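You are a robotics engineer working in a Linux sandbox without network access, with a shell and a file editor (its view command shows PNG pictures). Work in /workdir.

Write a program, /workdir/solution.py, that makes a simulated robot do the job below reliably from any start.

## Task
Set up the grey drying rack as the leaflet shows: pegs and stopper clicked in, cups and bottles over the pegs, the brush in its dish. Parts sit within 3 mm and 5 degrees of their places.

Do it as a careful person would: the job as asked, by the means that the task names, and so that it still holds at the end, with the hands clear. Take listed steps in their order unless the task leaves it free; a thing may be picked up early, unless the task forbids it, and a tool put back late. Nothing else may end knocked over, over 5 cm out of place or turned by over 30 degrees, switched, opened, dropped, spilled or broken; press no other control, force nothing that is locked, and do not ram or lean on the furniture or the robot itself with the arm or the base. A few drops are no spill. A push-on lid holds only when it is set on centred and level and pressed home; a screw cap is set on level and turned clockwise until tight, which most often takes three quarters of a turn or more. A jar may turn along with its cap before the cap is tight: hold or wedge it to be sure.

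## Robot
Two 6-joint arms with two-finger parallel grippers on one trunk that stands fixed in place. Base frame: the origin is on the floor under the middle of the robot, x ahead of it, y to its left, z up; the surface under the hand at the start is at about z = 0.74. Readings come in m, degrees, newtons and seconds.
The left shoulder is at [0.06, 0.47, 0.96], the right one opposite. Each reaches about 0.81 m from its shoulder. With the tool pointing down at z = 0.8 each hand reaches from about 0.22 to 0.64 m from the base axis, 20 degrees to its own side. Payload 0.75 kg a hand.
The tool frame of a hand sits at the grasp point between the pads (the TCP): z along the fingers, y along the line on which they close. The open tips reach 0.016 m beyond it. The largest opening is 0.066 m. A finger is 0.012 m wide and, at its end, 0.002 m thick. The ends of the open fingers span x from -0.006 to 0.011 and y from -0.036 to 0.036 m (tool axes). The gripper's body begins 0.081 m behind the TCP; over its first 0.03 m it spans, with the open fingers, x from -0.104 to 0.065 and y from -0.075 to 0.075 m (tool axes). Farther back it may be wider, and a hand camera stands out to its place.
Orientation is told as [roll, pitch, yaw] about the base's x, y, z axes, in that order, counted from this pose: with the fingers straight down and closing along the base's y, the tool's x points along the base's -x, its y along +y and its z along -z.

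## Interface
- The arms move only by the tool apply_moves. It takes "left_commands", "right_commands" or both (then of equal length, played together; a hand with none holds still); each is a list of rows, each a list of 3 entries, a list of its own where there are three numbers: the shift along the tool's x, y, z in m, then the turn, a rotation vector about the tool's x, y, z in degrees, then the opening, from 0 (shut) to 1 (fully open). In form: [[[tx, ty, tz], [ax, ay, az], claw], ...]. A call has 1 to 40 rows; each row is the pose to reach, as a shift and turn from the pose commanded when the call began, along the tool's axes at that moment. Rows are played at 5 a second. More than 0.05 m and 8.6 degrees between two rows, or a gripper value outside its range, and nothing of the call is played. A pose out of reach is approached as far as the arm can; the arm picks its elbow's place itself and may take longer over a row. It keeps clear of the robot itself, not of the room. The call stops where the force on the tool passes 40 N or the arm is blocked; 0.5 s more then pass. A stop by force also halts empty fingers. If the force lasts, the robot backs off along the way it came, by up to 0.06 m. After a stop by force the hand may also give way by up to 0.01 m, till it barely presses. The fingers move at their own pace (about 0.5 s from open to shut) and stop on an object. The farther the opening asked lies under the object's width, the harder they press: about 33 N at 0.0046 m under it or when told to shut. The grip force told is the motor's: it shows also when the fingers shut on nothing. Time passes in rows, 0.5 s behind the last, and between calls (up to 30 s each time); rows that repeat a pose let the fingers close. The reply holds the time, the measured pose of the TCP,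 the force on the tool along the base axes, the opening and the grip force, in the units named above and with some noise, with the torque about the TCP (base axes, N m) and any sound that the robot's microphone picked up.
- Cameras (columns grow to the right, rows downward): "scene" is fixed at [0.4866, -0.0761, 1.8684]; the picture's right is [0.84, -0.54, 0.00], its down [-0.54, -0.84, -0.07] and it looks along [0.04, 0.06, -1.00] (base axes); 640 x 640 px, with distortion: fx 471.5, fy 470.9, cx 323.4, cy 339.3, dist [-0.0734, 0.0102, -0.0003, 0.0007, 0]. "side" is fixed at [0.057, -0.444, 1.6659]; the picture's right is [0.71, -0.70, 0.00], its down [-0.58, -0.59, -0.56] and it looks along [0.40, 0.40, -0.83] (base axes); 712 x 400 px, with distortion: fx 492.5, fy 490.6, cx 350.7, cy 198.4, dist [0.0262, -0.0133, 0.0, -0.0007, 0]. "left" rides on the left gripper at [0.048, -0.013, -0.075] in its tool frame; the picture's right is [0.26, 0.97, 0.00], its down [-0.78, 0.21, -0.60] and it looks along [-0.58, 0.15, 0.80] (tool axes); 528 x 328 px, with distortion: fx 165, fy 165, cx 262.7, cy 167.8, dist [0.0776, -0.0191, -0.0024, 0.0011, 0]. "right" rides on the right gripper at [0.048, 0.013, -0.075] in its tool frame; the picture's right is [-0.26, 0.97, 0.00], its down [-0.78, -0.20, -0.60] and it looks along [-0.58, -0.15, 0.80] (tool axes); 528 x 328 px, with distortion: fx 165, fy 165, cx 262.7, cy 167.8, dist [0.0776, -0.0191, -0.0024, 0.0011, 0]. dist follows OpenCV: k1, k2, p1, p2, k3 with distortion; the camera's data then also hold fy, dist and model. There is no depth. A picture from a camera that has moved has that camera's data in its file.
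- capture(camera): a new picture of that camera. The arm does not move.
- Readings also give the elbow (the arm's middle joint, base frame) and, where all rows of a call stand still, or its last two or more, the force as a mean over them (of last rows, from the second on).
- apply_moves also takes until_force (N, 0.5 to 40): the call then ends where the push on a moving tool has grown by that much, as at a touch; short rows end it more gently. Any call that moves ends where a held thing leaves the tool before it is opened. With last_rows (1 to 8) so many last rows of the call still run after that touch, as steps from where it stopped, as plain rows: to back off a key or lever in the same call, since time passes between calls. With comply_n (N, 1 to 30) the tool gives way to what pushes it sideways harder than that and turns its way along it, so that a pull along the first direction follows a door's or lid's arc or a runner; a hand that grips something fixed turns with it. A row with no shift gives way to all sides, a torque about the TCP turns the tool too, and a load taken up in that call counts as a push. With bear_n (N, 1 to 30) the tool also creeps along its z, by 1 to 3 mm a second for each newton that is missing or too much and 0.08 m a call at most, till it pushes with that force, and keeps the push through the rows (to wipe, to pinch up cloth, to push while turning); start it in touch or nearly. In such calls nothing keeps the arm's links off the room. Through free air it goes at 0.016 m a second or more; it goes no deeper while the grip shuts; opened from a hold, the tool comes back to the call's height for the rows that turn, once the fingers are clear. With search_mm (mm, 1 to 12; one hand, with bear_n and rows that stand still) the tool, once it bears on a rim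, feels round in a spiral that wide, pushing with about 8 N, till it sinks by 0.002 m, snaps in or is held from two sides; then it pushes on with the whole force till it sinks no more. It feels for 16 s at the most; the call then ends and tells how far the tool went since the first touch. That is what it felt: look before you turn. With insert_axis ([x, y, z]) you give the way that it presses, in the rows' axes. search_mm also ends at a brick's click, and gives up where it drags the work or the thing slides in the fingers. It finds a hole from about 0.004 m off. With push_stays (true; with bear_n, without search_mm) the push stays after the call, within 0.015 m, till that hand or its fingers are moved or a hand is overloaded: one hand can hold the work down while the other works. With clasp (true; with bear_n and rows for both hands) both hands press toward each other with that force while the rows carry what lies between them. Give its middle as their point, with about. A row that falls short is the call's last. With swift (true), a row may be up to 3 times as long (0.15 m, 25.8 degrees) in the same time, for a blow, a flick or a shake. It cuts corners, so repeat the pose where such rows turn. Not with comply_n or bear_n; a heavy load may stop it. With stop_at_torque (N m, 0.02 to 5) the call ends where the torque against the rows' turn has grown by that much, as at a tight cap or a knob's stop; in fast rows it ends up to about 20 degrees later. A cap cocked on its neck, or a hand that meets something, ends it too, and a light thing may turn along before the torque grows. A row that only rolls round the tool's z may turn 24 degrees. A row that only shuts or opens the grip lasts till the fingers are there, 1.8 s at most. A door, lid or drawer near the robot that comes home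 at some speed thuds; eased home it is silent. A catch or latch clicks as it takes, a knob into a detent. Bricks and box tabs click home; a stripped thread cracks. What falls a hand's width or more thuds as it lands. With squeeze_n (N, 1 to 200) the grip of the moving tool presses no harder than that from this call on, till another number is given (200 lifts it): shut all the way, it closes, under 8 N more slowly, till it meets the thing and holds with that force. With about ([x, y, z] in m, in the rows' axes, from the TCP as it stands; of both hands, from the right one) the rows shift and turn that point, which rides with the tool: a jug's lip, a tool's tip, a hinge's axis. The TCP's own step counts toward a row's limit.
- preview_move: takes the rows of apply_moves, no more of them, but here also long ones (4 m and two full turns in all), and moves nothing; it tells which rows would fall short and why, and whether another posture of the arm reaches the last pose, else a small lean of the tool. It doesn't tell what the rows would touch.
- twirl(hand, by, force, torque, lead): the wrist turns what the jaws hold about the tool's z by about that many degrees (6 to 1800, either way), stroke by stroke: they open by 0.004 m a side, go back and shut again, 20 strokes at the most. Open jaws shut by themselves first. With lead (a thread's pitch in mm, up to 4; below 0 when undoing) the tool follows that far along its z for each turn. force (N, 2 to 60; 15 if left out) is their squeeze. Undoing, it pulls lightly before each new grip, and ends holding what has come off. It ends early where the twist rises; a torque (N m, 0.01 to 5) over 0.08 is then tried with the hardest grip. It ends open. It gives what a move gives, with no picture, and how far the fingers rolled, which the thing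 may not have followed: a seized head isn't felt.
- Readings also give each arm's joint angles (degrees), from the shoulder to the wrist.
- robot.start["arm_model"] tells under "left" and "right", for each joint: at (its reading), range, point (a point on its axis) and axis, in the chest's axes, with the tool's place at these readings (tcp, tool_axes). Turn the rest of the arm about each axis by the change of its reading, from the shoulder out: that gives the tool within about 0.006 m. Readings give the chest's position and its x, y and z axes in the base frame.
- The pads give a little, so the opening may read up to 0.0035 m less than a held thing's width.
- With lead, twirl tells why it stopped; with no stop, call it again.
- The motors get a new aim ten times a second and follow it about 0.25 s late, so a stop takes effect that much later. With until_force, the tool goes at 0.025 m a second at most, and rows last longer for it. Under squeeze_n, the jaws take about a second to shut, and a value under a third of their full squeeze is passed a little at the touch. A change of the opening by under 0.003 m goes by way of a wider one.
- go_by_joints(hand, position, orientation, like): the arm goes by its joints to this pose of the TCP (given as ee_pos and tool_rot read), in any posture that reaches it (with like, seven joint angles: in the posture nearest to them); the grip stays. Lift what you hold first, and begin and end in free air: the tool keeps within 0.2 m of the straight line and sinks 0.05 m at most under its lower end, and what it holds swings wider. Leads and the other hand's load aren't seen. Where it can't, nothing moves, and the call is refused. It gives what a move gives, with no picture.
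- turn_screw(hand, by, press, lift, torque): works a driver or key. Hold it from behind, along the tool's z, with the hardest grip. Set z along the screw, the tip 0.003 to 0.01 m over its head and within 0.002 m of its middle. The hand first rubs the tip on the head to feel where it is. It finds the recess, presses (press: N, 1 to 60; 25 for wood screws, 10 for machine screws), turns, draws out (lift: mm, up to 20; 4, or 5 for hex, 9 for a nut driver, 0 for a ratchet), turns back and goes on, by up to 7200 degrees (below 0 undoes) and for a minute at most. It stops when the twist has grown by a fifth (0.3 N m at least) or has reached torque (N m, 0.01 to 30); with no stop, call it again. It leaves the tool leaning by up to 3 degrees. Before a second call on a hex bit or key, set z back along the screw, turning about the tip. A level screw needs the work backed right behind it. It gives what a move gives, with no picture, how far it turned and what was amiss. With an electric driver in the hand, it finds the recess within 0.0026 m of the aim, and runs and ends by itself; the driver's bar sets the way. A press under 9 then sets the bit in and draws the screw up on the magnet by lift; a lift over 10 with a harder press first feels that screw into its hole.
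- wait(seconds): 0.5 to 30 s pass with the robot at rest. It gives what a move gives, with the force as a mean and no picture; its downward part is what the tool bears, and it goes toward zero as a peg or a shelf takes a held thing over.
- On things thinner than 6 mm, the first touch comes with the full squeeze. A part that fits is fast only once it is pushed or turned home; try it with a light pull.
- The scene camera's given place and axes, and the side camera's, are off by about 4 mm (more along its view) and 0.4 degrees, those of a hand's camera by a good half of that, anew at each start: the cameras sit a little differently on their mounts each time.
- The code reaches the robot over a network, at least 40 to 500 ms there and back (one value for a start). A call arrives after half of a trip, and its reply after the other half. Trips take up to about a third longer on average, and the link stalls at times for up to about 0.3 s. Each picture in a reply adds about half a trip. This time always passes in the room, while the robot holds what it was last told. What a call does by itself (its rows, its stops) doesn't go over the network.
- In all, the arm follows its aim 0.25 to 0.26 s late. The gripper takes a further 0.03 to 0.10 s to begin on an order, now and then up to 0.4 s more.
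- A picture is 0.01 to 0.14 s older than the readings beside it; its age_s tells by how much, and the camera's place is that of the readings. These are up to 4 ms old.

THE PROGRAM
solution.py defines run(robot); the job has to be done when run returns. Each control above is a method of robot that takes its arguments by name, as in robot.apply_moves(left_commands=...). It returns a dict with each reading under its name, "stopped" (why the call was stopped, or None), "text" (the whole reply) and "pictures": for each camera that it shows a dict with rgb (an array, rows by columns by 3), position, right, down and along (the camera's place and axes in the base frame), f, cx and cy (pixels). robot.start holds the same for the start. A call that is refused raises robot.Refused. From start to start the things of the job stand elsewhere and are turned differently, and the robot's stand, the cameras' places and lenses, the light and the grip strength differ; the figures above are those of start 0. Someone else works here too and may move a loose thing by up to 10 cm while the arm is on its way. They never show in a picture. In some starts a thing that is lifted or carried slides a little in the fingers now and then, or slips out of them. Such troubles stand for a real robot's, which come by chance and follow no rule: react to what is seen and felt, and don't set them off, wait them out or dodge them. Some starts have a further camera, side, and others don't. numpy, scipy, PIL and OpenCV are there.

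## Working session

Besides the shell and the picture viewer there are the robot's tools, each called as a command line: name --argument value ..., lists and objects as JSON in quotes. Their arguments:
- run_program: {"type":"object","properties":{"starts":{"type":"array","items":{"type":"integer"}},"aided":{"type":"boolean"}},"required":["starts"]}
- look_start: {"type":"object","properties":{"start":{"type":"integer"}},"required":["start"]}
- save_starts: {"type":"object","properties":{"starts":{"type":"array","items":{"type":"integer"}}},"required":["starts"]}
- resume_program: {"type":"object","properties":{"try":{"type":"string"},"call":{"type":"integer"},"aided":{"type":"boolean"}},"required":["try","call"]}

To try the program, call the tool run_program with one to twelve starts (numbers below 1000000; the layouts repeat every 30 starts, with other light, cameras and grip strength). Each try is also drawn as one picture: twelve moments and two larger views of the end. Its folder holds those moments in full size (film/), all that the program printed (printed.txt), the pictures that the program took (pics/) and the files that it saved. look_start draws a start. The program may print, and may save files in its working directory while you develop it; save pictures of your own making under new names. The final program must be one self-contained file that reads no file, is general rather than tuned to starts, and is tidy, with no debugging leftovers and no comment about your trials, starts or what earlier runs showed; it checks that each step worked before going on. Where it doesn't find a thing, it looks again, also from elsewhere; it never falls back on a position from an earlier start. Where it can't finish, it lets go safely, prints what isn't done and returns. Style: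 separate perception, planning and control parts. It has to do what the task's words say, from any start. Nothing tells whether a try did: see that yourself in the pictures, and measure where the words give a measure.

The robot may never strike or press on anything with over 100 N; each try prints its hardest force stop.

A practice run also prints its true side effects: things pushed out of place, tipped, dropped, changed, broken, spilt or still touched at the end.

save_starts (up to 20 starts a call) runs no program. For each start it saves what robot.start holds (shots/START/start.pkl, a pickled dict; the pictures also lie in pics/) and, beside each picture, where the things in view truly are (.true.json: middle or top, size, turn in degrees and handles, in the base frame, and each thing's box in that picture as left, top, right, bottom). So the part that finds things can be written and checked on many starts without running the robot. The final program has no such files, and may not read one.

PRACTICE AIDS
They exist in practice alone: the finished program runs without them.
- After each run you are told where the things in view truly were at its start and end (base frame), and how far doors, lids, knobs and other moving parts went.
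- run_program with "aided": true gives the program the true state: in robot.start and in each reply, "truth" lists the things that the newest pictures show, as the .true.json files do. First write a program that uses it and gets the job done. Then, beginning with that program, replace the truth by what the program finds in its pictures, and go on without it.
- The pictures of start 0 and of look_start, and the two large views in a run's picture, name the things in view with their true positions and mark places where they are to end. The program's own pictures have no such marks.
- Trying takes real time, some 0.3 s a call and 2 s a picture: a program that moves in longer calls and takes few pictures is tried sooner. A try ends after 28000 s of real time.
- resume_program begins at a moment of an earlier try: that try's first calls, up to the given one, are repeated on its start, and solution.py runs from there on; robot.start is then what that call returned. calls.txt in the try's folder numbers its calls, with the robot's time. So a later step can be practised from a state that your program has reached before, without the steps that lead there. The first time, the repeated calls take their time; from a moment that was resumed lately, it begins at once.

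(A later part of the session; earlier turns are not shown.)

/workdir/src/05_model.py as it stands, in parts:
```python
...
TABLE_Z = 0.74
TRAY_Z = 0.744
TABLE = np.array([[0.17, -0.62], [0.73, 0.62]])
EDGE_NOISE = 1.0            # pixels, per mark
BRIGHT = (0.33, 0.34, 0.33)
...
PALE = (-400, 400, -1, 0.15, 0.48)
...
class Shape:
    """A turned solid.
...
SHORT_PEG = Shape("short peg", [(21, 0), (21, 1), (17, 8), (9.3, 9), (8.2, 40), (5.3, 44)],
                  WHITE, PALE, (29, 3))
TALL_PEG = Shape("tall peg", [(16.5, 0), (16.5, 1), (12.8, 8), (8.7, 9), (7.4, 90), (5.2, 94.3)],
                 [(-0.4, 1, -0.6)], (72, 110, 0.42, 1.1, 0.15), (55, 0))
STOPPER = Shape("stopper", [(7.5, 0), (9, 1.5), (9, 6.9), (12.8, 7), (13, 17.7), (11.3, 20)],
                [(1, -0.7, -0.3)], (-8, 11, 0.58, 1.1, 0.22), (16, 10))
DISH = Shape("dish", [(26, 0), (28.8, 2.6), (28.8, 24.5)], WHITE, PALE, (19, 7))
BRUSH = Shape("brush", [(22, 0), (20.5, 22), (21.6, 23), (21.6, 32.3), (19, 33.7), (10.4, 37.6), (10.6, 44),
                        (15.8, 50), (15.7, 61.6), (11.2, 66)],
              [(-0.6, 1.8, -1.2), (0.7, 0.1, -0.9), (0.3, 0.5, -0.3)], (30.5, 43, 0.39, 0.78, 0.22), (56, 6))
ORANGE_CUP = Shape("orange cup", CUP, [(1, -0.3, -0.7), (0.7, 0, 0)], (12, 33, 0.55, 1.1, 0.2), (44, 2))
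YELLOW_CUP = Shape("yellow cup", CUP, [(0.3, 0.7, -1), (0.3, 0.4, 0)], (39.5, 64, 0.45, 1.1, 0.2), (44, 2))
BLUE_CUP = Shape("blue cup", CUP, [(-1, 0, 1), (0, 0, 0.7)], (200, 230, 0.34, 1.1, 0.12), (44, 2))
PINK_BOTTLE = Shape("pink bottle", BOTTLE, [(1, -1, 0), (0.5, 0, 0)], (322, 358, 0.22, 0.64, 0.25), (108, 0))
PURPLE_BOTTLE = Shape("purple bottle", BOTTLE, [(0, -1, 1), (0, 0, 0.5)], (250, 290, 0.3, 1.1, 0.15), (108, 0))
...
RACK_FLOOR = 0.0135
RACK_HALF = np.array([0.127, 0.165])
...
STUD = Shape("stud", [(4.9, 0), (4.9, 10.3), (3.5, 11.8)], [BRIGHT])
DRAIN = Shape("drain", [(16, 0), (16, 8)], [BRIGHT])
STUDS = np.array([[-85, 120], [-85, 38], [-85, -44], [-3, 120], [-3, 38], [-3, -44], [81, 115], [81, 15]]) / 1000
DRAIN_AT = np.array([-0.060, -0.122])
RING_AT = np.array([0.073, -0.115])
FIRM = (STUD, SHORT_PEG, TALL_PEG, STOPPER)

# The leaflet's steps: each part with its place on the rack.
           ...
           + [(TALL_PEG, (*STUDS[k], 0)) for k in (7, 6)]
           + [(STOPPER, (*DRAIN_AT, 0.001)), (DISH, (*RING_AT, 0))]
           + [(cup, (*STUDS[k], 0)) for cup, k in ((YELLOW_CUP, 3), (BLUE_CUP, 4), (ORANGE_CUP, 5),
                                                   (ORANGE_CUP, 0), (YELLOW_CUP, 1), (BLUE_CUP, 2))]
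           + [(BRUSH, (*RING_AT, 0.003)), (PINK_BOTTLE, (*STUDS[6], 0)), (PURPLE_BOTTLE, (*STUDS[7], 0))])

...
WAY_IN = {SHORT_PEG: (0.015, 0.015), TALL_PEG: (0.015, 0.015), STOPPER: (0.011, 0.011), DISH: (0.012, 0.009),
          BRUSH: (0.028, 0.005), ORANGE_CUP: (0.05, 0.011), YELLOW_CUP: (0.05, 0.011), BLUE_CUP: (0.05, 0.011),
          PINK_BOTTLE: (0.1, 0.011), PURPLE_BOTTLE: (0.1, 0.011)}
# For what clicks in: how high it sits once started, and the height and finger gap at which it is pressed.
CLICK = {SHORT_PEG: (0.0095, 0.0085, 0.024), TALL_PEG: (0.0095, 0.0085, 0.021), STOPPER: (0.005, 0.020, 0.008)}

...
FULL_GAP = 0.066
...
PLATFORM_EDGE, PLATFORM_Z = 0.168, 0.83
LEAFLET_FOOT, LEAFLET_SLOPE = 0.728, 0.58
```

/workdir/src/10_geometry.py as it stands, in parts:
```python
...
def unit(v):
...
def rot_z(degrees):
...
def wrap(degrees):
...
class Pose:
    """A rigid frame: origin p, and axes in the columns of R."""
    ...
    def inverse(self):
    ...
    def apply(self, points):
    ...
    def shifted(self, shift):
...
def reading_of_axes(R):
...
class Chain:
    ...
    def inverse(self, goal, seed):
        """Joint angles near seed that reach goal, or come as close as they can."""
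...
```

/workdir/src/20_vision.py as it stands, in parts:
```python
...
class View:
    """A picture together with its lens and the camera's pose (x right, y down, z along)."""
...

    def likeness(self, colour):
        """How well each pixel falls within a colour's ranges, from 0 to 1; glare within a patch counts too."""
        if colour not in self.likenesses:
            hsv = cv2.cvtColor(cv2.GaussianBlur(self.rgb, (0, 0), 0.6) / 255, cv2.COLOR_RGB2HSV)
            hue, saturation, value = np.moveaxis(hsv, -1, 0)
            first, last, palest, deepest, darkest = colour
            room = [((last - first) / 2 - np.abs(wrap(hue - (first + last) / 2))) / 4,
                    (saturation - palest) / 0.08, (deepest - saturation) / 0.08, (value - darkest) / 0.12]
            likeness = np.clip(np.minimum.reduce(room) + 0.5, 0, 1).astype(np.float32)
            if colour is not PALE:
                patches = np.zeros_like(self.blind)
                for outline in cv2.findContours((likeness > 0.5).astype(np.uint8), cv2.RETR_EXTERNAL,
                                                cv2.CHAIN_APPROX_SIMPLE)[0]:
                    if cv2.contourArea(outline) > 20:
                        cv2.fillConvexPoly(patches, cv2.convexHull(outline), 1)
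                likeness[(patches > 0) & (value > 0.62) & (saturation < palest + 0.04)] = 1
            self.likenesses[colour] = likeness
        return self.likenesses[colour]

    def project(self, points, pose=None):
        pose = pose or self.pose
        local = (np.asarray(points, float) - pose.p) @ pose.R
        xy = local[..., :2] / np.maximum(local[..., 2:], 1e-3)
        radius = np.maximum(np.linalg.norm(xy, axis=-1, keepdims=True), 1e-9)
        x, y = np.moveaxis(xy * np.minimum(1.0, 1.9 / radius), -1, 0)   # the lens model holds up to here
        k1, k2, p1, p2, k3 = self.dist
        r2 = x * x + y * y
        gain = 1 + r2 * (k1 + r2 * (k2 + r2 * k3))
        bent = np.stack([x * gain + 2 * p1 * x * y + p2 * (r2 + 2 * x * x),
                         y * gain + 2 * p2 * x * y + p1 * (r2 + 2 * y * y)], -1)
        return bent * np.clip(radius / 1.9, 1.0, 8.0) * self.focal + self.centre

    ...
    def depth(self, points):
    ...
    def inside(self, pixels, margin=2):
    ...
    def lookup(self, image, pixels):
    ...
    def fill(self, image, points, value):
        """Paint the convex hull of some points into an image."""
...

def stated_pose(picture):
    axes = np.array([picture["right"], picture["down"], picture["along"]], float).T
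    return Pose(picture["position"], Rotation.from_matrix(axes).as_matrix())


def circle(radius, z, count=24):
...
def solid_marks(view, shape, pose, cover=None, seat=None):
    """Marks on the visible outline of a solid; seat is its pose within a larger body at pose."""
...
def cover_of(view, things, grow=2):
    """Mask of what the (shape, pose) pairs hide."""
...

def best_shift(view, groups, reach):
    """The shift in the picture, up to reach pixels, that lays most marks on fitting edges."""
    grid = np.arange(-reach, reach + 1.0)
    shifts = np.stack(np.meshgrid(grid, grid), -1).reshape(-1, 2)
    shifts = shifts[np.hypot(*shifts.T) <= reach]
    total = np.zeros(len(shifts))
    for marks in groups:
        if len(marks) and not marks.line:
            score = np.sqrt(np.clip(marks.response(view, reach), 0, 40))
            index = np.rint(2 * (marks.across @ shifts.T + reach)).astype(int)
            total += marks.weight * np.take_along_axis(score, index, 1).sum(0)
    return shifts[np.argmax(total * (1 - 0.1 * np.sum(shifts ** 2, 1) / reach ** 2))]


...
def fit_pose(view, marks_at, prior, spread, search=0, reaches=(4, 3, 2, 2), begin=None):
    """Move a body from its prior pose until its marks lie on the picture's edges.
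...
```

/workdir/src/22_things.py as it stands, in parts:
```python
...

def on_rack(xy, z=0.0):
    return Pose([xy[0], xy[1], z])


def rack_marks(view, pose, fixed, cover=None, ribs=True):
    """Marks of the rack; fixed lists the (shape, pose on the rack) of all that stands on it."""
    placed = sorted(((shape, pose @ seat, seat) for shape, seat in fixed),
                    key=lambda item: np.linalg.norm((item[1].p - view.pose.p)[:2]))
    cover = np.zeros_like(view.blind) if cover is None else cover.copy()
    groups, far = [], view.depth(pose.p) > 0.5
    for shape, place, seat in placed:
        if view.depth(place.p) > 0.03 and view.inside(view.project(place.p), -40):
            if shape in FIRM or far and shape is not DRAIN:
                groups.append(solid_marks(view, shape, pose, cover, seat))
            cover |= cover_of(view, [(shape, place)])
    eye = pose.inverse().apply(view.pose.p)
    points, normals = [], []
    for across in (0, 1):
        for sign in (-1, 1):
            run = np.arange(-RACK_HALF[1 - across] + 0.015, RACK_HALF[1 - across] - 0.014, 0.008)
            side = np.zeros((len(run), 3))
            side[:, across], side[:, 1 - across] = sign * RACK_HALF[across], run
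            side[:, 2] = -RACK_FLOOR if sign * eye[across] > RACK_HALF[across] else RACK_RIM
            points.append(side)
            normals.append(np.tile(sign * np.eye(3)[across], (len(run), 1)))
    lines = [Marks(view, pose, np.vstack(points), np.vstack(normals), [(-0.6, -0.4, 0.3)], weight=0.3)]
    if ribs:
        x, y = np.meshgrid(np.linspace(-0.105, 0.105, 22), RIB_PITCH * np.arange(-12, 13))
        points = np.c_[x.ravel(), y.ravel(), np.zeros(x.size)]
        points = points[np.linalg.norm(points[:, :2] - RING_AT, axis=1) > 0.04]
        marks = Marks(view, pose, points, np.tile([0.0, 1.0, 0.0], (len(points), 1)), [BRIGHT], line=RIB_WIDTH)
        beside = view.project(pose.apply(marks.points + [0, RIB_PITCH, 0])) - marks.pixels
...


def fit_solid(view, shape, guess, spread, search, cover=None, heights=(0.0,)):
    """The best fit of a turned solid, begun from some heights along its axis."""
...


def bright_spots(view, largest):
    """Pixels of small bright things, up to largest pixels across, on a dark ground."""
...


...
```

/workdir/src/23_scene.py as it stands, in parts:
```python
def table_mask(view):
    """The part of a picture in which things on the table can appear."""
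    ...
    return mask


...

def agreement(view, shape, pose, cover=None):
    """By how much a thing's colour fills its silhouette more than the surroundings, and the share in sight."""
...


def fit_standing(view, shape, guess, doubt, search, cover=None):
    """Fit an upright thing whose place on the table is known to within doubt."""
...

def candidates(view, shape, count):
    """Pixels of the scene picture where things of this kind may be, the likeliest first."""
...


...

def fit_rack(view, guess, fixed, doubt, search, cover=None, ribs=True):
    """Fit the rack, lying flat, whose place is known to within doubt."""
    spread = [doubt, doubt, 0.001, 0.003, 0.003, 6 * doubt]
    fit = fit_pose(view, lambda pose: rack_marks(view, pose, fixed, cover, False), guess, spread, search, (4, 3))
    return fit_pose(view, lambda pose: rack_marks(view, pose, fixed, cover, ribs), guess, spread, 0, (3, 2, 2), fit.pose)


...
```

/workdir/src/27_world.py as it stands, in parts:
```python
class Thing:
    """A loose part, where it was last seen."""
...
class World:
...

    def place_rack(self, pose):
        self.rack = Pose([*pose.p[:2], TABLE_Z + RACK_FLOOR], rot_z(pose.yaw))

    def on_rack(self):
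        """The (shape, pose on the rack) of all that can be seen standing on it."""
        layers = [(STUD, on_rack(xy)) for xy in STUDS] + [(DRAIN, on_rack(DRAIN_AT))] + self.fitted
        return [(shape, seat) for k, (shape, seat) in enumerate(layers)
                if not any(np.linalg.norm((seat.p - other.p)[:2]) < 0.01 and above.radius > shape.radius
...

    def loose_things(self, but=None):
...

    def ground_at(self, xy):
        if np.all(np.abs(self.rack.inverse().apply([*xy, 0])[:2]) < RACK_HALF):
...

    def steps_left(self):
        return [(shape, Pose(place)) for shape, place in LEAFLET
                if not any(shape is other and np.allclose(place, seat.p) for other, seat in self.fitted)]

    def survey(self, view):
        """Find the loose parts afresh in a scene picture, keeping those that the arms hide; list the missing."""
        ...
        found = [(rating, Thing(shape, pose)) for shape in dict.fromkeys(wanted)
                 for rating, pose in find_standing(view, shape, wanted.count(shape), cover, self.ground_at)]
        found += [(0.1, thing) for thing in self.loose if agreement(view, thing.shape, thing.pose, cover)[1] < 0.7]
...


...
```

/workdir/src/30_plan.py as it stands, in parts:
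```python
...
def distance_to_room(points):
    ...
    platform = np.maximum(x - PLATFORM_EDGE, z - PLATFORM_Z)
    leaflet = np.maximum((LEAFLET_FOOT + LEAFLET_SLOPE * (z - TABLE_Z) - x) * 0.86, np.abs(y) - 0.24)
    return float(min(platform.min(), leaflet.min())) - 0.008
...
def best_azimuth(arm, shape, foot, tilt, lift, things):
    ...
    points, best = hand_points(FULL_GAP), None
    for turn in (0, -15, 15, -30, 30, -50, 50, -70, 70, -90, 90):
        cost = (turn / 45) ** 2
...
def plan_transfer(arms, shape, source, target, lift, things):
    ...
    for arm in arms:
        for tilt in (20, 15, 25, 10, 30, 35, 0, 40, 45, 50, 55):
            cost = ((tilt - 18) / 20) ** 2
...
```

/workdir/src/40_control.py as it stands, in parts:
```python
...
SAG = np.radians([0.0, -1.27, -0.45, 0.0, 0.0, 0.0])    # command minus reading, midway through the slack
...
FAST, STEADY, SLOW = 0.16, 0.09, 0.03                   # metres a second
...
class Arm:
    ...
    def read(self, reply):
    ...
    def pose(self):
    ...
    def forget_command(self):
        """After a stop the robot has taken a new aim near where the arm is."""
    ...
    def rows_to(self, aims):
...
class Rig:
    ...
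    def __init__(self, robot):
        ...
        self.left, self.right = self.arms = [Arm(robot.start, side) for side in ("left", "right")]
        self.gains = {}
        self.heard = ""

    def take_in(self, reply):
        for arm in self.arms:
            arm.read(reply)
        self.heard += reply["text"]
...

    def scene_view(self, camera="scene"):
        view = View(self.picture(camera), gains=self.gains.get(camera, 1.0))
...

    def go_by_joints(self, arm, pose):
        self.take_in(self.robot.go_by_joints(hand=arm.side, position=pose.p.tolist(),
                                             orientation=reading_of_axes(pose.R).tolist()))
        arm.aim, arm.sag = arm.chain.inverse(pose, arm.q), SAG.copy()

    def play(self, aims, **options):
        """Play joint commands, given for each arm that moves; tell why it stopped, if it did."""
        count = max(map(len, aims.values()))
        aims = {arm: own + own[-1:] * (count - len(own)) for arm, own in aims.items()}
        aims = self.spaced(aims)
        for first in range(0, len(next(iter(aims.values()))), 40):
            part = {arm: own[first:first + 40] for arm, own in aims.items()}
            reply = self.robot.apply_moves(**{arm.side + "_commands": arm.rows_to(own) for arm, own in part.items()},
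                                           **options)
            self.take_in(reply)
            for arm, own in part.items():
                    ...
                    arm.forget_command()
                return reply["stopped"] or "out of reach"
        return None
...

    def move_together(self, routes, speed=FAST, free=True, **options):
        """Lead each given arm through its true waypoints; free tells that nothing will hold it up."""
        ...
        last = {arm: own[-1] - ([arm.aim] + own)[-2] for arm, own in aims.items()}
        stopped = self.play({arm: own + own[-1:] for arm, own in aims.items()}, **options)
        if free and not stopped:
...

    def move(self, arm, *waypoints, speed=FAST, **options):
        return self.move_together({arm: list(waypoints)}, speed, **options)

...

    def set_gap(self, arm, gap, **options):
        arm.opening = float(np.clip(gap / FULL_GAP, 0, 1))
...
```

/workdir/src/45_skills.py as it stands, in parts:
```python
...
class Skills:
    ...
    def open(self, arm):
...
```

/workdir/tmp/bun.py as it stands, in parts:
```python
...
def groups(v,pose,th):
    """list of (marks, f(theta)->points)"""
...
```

View /workdir/tmp/a.png

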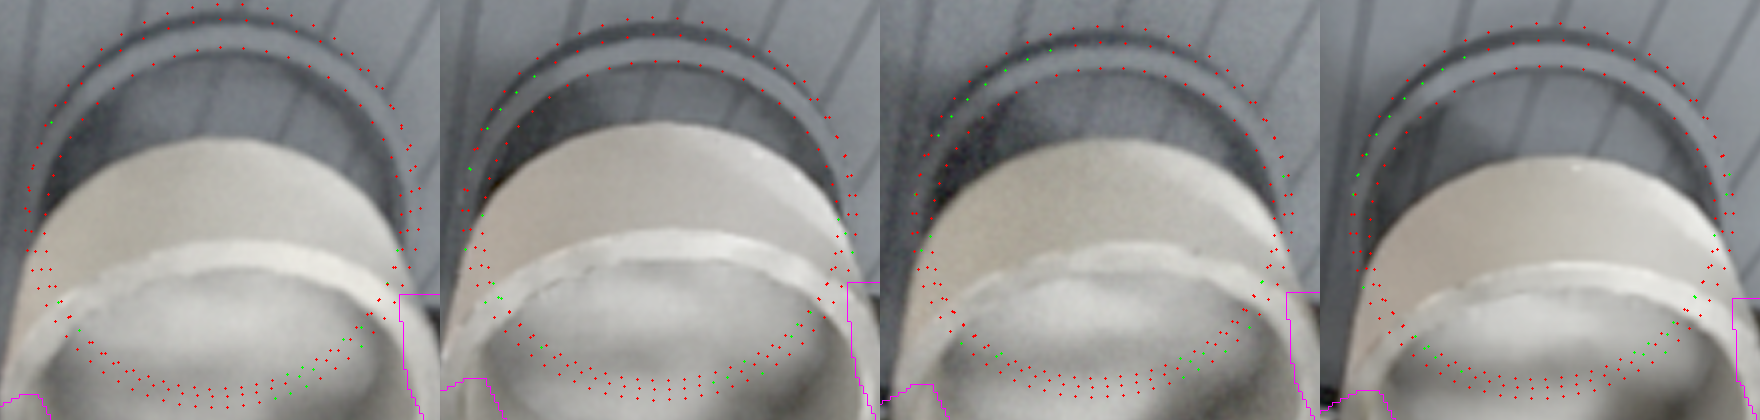

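```bash
cd /workdir && cp -r src tmp/src_011 && cat > dev/ed.py <<'E'
def sub(path,old,new,count=1):
    p='/workdir/src/'+path if not path.startswith('/') else path
    s=open(p).read(); assert s.count(old)>=1,('MISSING',path,old[:70]); assert count!=1 or s.count(old)==1,('MANY',path,old[:70])
    open(p,'w').write(s.replace(old,new))
def cut(path,first,after,new):
    """replace from `first` up to (not including) `after`; after=None: to the end"""
    p='/workdir/src/'+path; s=open(p).read(); i=s.index(first); j=len(s) if after is None else s.index(after,i+1)
    open(p,'w').write(s[:i]+new+s[j:])
E
python - <<'E'
exec(open('dev/ed.py').read())
# ---- model
sub('05_model.py','''DRAIN = Shape("drain", [(16, 0), (16, 8)], [BRIGHT])
''','''DRAIN = Shape("drain", [(16, 0), (16, 8)], [BRIGHT])
RING = Shape("ring", [(33, 0), (33, 5)], [BRIGHT])
''')
sub('05_model.py','''FIRM = (STUD, SHORT_PEG, TALL_PEG, STOPPER)
''','''WALL = 0.003
# How much each kind counts as a mark of the rack that it stands on.
LANDMARKS = {STUD: 1.0, SHORT_PEG: 1.0, TALL_PEG: 1.0, STOPPER: 1.0, ORANGE_CUP: 0.15, YELLOW_CUP: 0.15,
             BLUE_CUP: 0.15, PINK_BOTTLE: 0.1, PURPLE_BOTTLE: 0.1}
''')
sub('05_model.py','(*DRAIN_AT, 0.001)','(*DRAIN_AT, 0.002)')
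sub('05_model.py','(*RING_AT, 0.003)','(*RING_AT, 0.0045)')
sub('05_model.py','STOPPER: (0.005, 0.020, 0.008)','STOPPER: (0.0052, 0.020, 0.008)')
sub('05_model.py','BRUSH: (0.028, 0.005)','BRUSH: (0.027, 0.005)')
# ---- vision
cut('20_vision.py','    def likeness(self, colour):','    def project(','''    def likeness(self, colour):
        """How well each pixel falls within a colour's ranges, from 0 to 1."""
        if colour not in self.likenesses:
            rgb = cv2.GaussianBlur(self.rgb, (0, 0), 0.6)
            hue, saturation, value = np.moveaxis(cv2.cvtColor(rgb / 255, cv2.COLOR_RGB2HSV), -1, 0)
            first, last, palest, deepest, darkest = colour
            room = [((last - first) / 2 - np.abs(wrap(hue - (first + last) / 2))) / 4,
                    (saturation - palest) / 0.08, (deepest - saturation) / 0.08, (value - darkest) / 0.12]
            likeness = np.clip(np.minimum.reduce(room) + 0.5, 0, 1).astype(np.float32)
            if colour is PALE:
                likeness *= whiter_than_ground(rgb)
            else:
                likeness[within_patches(likeness > 0.5) & (value > 0.62) & (saturation < palest + 0.04)] = 1
            self.likenesses[colour] = likeness
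        return self.likenesses[colour]

''')
sub('20_vision.py','''def stated_pose(picture):''','''def whiter_than_ground(rgb):
    """From 0 to 1: how clearly each pixel is less yellow, or much brighter, than what lies around it."""
    ground = cv2.medianBlur(np.clip(rgb, 1, 255).astype(np.uint8), 71).astype(np.float32)
    bluer = rgb[..., 2] / np.maximum(rgb[..., 0], 1) - ground[..., 2] / ground[..., 0]
    brighter = rgb.min(2) / ground.min(2) - 1
    return np.clip(np.maximum(bluer / 0.05, brighter / 0.4) - 0.5, 0, 1)


def within_patches(mask):
    """The convex hulls of a mask's patches, which take in the glare on them."""
    hulls = np.zeros(mask.shape, np.uint8)
    for outline in cv2.findContours(mask.astype(np.uint8), cv2.RETR_EXTERNAL, cv2.CHAIN_APPROX_SIMPLE)[0]:
        if cv2.contourArea(outline) > 20:
            cv2.fillConvexPoly(hulls, cv2.convexHull(outline), 1)
    return hulls > 0


def stated_pose(picture):''')
sub('20_vision.py','''def best_shift(view, groups, reach):''','''def cover_before(view, pose, things):
    """Mask of what may hide a thing at pose: nearer things, and the near wall of one that it stands in."""
    away = lambda other: np.linalg.norm((other.p - view.pose.p)[:2])
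    around = lambda other: np.linalg.norm((other.p - pose.p)[:2]) < 0.015
    image = cover_of(view, [(shape, other) for shape, other in things if away(other) < away(pose) and not around(other)])
    for shape, other in things:
        if shape in (DISH, RING) and around(other):
            rings = [other.apply(circle(shape.radius - WALL - 0.001, shape.height + 0.001)),
                     other.apply(circle(shape.radius, 0))]
            for k in np.nonzero((rings[1] - other.p)[:, :2] @ unit((view.pose.p - other.p)[:2]) > -0.01)[0]:
                view.fill(image, np.array([ring[k - n] for ring in rings for n in (0, 1)]), 1)
    return image


def best_shift(view, groups, reach):''')
# ---- things
sub('22_things.py','''    groups, far = [], view.depth(pose.p) > 0.5
''','''    groups = []
''')
sub('22_things.py','''            if shape in FIRM or far and shape is not DRAIN:
                groups.append(solid_marks(view, shape, pose, cover, seat))
''','''            if shape in LANDMARKS:
                groups.append(solid_marks(view, shape, pose, cover, seat))
                groups[-1].weight = LANDMARKS[shape]
''')
sub('22_things.py','''        points = points[np.linalg.norm(points[:, :2] - RING_AT, axis=1) > 0.04]
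''','')
cut('22_things.py','def fit_solid(','def bright_spots(','''def fit_solid(view, shape, guess, spread, search, cover=None, shifts=((0.0, 0.0, 0.0),)):
    """The best fit of a turned solid, begun from some shifts of a guess."""
    return max((fit_pose(view, lambda pose: [solid_marks(view, shape, pose, cover)], guess.shifted(shift), spread, search)
                for shift in shifts), key=lambda fit: fit.support)


''')
# ---- scene
cut('23_scene.py','def table_mask(view):','def agreement(','''MAP_STEP = 0.003
MAP = np.stack(np.meshgrid(np.arange(0.08, 0.86, MAP_STEP), np.arange(-0.7, 0.7, MAP_STEP), indexing="ij"), -1)


def blob_map(view, shape, z):
    """For each place of the map, how much the picture shows the middle of this kind of thing at height z."""
    if shape.colour is None:
        grey = cv2.GaussianBlur(view.rgb.min(2), (0, 0), 0.7)
        ground = cv2.morphologyEx(grey, cv2.MORPH_OPEN, np.ones((9, 9), np.uint8))
        likeness = np.clip((grey - ground) / (ground + 10) - 0.1, 0, 0.8) * 2
    else:
        likeness = view.likeness(shape.colour)
    points = np.dstack([MAP, np.full(MAP.shape[:2], z)])
    pixels = view.project(points)
    plan = view.lookup(likeness * (view.blind == 0), pixels) * (view.inside(pixels) & (view.depth(points) > 0.05))
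    size = max(shape.radius, 0.2 * shape.height) / MAP_STEP
    return cv2.GaussianBlur(plan, (0, 0), 0.55 * size) - cv2.GaussianBlur(plan, (0, 0), 1.3 * size)


''')
cut('23_scene.py','def candidates(','def fit_rack(','''def candidates(view, shape, z, cover):
    """Places on the table where the middle of this kind of thing may be at height z, the likeliest first."""
    score = blob_map(view, shape, z) * np.all((MAP > TABLE[0]) & (MAP < TABLE[1]), -1)
    peaks = (score == cv2.dilate(score, np.ones((7, 7), np.uint8))) & (score > 0.06)
    places = MAP[peaks][np.argsort(-score[peaks])]
    return [xy for xy in places if not view.lookup(cover, view.project([*xy, z]))][:24]


def find_standing(view, shape, cover, ground_at):
    """Upright things of one kind, as (rating, pose) pairs; ratings are above zero."""
    found = []
    for xy in candidates(view, shape, TRAY_Z + shape.height / 2, cover):
        fit = fit_standing(view, shape, Pose([*xy, ground_at(xy)]), 0.02, 9, cover)
        filled, in_sight = agreement(view, shape, fit.pose, cover)
        rating = filled + fit.support - (1.2 if shape.colour is PALE else 0.9)
        if in_sight > 0.6 and filled > 0.25 and fit.support > 0.4 and rating > 0 and fit.pose.p[0] < TABLE[1, 0]:
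            found.append((rating, fit.pose))
    return found


def find_rack(view, fixed):
    """The rack's pose in the scene picture, from the pattern of what stands on it; None if it is not there."""
    fixed = [(shape, seat) for shape, seat in fixed if shape in LANDMARKS]
    maps = {shape: np.tanh(cv2.dilate(blob_map(view, shape, TABLE_Z + RACK_FLOOR + 0.6 * shape.height), None) / 0.4)
            for shape in {shape for shape, _ in fixed}}
    best, place = 0.0, None
    for yaw in np.arange(-36, 37, 2.0):
        total = sum(np.roll(maps[shape], -np.rint((rot_z(yaw) @ seat.p)[:2] / MAP_STEP).astype(int), (0, 1))
                    for shape, seat in fixed)
        total[(np.abs(MAP[..., 0] - 0.46) > 0.2) | (np.abs(MAP[..., 1]) > 0.2)] = 0
        index = np.unravel_index(total.argmax(), total.shape)
        if total[index] > best:
            best, place = total[index], Pose([*MAP[index], TABLE_Z + RACK_FLOOR], rot_z(yaw))
    return place if best > 0.3 * len(fixed) else None


def lying_flat(rack):
    return Pose([*rack.p[:2], TABLE_Z + RACK_FLOOR], rot_z(rack.yaw))


''')
sub('23_scene.py','''    spread = [doubt, doubt, 0.001, 0.003, 0.003, 6 * doubt]
''','''    guess, spread = lying_flat(guess), [doubt, doubt, 0.001, 0.003, 0.003, 6 * doubt]
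''')
# ---- world
cut('27_world.py','    def place_rack(','    def on_rack(','')
sub('27_world.py','''        layers = [(STUD, on_rack(xy)) for xy in STUDS] + [(DRAIN, on_rack(DRAIN_AT))] + self.fitted
''','''        layers = [(STUD, on_rack(xy)) for xy in STUDS] + [(DRAIN, on_rack(DRAIN_AT)), (RING, on_rack(RING_AT))] + self.fitted
''')
sub('27_world.py','np.allclose(place, seat.p)','np.linalg.norm(place - seat.p) < 0.02')
sub('27_world.py','find_standing(view, shape, wanted.count(shape), cover, self.ground_at)','find_standing(view, shape, cover, self.ground_at)')
E
cat tmp/sc.py
```

```text
exec(open('dev/lib0.py').read())
import time
fixed=[(STUD,on_rack(x)) for x in STUDS]+[(DRAIN,on_rack(DRAIN_AT))]
K={SHORT_PEG:6,TALL_PEG:2,STOPPER:1,DISH:1,BRUSH:1,ORANGE_CUP:2,YELLOW_CUP:2,BLUE_CUP:2,PINK_BOTTLE:1,PURPLE_BOTTLE:1}
ims=[]
for s in range(30):
    st=start(s); v=View(st['pictures']['scene']); t0=time.time()
    for h in('left','right'): ch=Chain(st,h); blind_arm(v,ch,ch.rest)
    t=[t for t in truth(s) if 'rack' in t['name']][0]
    r=find_rack(v,fixed)
    if r is None: print(s,'no rack'); continue
    f=fit_rack(v,r,fixed,.01,3,ribs=False); b=v.blind; v=View(st['pictures']['scene'],gains=grey_balance(v,f.pose)); v.blind=b
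    o='%d rack %s %.1f s%.2f'%(s,(f.pose.p[:2]-t['centre'][:2])*1e3,f.pose.yaw-t['yaw']-90,f.support); G=[]
    C=sorted([(r,sh,p) for sh,n in K.items() for r,p in find_standing(v,sh,n,0*v.blind,lambda xy:TRAY_Z)],key=lambda c:-c[0]); A=[]; rej=[]
    for r,sh,p in C:
        if any(np.linalg.norm((p.p-q.p)[:2])<sh.radius+h.radius-.006 for _,h,q in A): continue
        if sum(h is sh for _,h,_ in A)<K[sh]: A.append((r,sh,p))
        else: rej.append('%s %.2f'%(sh.name,r))
    print(o,len(A),'min',['%s %.2f'%(sh.name,r) for r,sh,p in A[-2:]],'rej',rej[:3],'t%.1f'%(time.time()-t0))
    if s%5==2:
        px=v.project(np.array([[.3,.55,.75],[.3,-.55,.75],[.75,.55,.75],[.75,-.55,.75]])); ims.append(draw(v,[solid_marks(v,sh,p) for r,sh,p in A]+rack_marks(v,f.pose,fixed,ribs=False),1,(*px.min(0),*px.max(0))))
cv2.imwrite('tmp/a.jpg',tile(ims,3))
```

```bash
cd /workdir && head -c 700 shots/0/pics/000_scene.true.json; echo; python - <<'E'
exec(open('dev/ed.py').read())
sub('05_model.py','TABLE = np.array([[0.17, -0.62], [0.73, 0.62]])','TABLE = np.array([[0.17, -0.62], [0.82, 0.62]])')
sub('05_model.py','LEAFLET_FOOT, LEAFLET_SLOPE = 0.728, 0.58','LEAFLET_FOOT, LEAFLET_SLOPE, LEAFLET_HALF = 0.728, 0.58, 0.24')
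sub('30_plan.py','np.abs(y) - 0.24)','np.abs(y) - LEAFLET_HALF)')
sub('23_scene.py','''    return [xy for xy in places if not view.lookup(cover, view.project([*xy, z]))][:24]
''','''    return [xy for xy in places if not view.lookup(cover, view.project([*xy, z])) and not behind_leaflet(view, [*xy, z])][:24]
''')
sub('23_scene.py','''def candidates(''','''def behind_leaflet(view, point):
    """Whether the leaflet, whose drawings look like the parts, stands between the camera and a point."""
    near, far = (p[0] - LEAFLET_FOOT - LEAFLET_SLOPE * (p[2] - TABLE_Z) for p in (view.pose.p, point))
    y = view.pose.p[1] + (point[1] - view.pose.p[1]) * near / (near - far)
    return far > -0.02 and abs(y) < LEAFLET_HALF + 0.015


def candidates(''')
sub('23_scene.py',' and rating > 0 and fit.pose.p[0] < TABLE[1, 0]:',' and rating > 0:')
# ---- world
cut('27_world.py','    def survey(self, view):',None,'''    def loose_of(self, shape):
        """The loose parts of a kind; of these only the ones on the rack, if there are any."""
        things = sorted((thing for thing in self.loose if thing.shape is shape), key=lambda thing: thing.pose.p[0])
        return [thing for thing in things if self.over_rack(thing.pose.p)] or things

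    def unfit(self, shape, seat):
        """Count a fitted part as loose again."""
        self.fitted = [item for item in self.fitted if item[1] is not seat]
        self.loose.append(Thing(shape, self.rack @ seat))

    def survey(self, view, adding=False):
        """Find the loose parts afresh in a picture, keeping those that it cannot show, or only add to them."""
        wanted = [shape for shape, _ in self.steps_left()]
        cover = cover_of(view, [(shape, self.rack @ seat) for shape, seat in self.fitted if shape is not DISH], 1)
        found = [(rating, Thing(shape, pose)) for shape in dict.fromkeys(wanted)
                 for rating, pose in find_standing(view, shape, cover, self.ground_at)]
        found += [(100.0 if adding else 0.1, thing) for thing in self.loose
                  if adding or agreement(view, thing.shape, thing.pose, cover)[1] < 0.7]
        self.loose, taken = [], [(shape, self.rack @ seat) for shape, seat in self.fitted if shape is DISH]
        for rating, thing in sorted(found, key=lambda item: -item[0] * item[1].shape.radius ** 2):
            if thing.shape in wanted and not any(
                    np.linalg.norm((thing.pose.p - pose.p)[:2]) < thing.shape.radius + shape.radius - 0.008
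                    for shape, pose in self.loose_things() + (taken if thing.shape is not BRUSH else [])):
                wanted.remove(thing.shape)
                self.loose.append(thing)
''')
sub('27_world.py','''        cover = cover_of(view, [(shape, self.rack @ seat) for shape, seat in self.fitted if shape is not DISH], 1)
''','''        cover = cover_of(view, [(shape, self.rack @ seat) for shape, seat in self.fitted if shape is not DISH], 1)
''')
cut('27_world.py','    def ground_at(','    def steps_left(','''    def over_rack(self, point):
        return bool(np.all(np.abs(self.rack.inverse().apply([*point[:2], TABLE_Z])[:2]) < RACK_HALF))

    def ground_at(self, xy):
        if self.over_rack(xy):
            return TABLE_Z + RACK_FLOOR
        return TRAY_Z if xy[0] > 0.39 and abs(xy[1]) > 0.19 else TABLE_Z

''')
E
python - <<'E'
exec(open('/workdir/dev/ed.py').read())
cut('27_world.py','    def survey(self, view, adding=False):',None,'''    def survey(self, view, adding=False):
        """Find the loose parts afresh in a picture, keeping those that it cannot show, or only add to them."""
        wanted = [shape for shape, _ in self.steps_left()]
        found = []
        for shape in dict.fromkeys(wanted):
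            cover = cover_of(view, [(other, self.rack @ seat) for other, seat in self.fitted
                                    if other.height > shape.height or shape in CLICK], 1)
            found += [(rating, Thing(shape, pose)) for rating, pose in find_standing(view, shape, cover, self.ground_at)]
            found += [(100.0 if adding else 0.1, thing) for thing in self.loose if thing.shape is shape
                      and (adding or agreement(view, shape, thing.pose, cover)[1] < 0.7)]
        self.loose = []
        for rating, thing in sorted(found, key=lambda item: -item[0] * item[1].shape.radius ** 2):
            same = [(shape, self.rack @ seat) for shape, seat in self.fitted if shape is thing.shape]
            if thing.shape in wanted and not any(
                    np.linalg.norm((thing.pose.p - pose.p)[:2]) < thing.shape.radius + shape.radius - 0.008
                    for shape, pose in self.loose_things() + same):
                wanted.remove(thing.shape)
                self.loose.append(thing)
''')
# ---- control
sub('40_control.py','''        self.gains = {}
''','''        self.gains = {}
        self.scene_shift = np.zeros(3)
''')
cut('40_control.py','    def scene_view(','        for arm in self.arms:\n            blind_arm','''    def scene_view(self):
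        picture = self.picture("scene")
        view = View(picture, stated_pose(picture).shifted(self.scene_shift), self.gains.get("scene", 1.0))
''')
cut('40_control.py','    def go_by_joints(','    def play(','''    def go_by_joints(self, arm, pose):
        """Go to a pose as the motors read it, after which the arm's command is known."""
        try:
            self.take_in(self.robot.go_by_joints(hand=arm.side, position=pose.p.tolist(),
                                                 orientation=reading_of_axes(pose.R).tolist()))
            arm.aim, arm.sag = arm.chain.inverse(pose, arm.q), SAG.copy()
        except self.robot.Refused:
            arm.forget_command()

''')
sub('40_control.py','''            reply = self.robot.apply_moves(**{arm.side + "_commands": arm.rows_to(own) for arm, own in part.items()},
                                           **options)
''','''            try:
                reply = self.robot.apply_moves(**{arm.side + "_commands": arm.rows_to(own) for arm, own in part.items()})
            except self.robot.Refused as refusal:
                return f"was refused its move ({refusal})"
''')
sub('40_control.py','def play(self, aims, **options):','def play(self, aims):')
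sub('40_control.py','''return reply["stopped"] or "out of reach"''','''return f"has stopped ({reply['stopped'] or 'out of reach'})"''')
sub('40_control.py','def move_together(self, routes, speed=FAST, free=True, **options):','def move_together(self, routes, speed=FAST, free=True):')
sub('40_control.py','for arm, own in aims.items()}, **options)','for arm, own in aims.items()})')
sub('40_control.py','''    def move(self, arm, *waypoints, speed=FAST, **options):
        return self.move_together({arm: list(waypoints)}, speed, **options)''','''    def move(self, arm, *waypoints, speed=FAST, free=True):
        return self.move_together({arm: list(waypoints)}, speed, free)''')
cut('40_control.py','    def set_gap(',None,'''    def set_gap(self, arm, gap):
        """Move the fingers, the joints resting in the middle of their slack so that they do not creep."""
        arm.opening = float(np.clip(gap / FULL_GAP, 0, 1))
        return self.play({arm: [arm.q + arm.sag] * 3})
''')
# ---- planning
sub('30_plan.py','(0, -15, 15, -30, 30, -50, 50, -70, 70, -90, 90):','(0, -15, 15, -30, 30, -50, 50, -70, 70, -90, 90, -115, 115):')
sub('30_plan.py','(20, 15, 25, 10, 30, 35, 0, 40, 45, 50, 55):','(20, 15, 25, 10, 30, 35, 0, 40, 45, 50, 55, 60, -15):')
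E
```

```text
{"time_s": 0.0, "things": [{"name": "grey drying rack", "centre": [0.534, 0.021, 0.753], "size": [0.33, 0.254, 0.026], "yaw": -90.0, "tilt": 0, "foot_top_z": [0.74, 0.766], "box": [237, 240, 399, 411]}, {"name": "yellow espresso cup", "centre": [0.463, -0.351, 0.772], "size": [0.056, 0.056, 0.057], "yaw": -88.0, "tilt": 0, "foot_top_z": [0.744, 0.801], "box": [365, 462, 391, 490]}, {"name": "blue espresso cup", "centre": [0.467, -0.434, 0.772], "size": [0.056, 0.056, 0.057], "yaw": -88.0, "tilt": 0, "foot_top_z": [0.744, 0.801], "box": [386, 490, 413, 520]}, {"name": "orange espresso cup", "centre": [0.46, -0.268, 0.772], "size": [0.056, 0.056, 0.057], "yaw": -88.0, "tilt": 0, "foot_top_z": 
```

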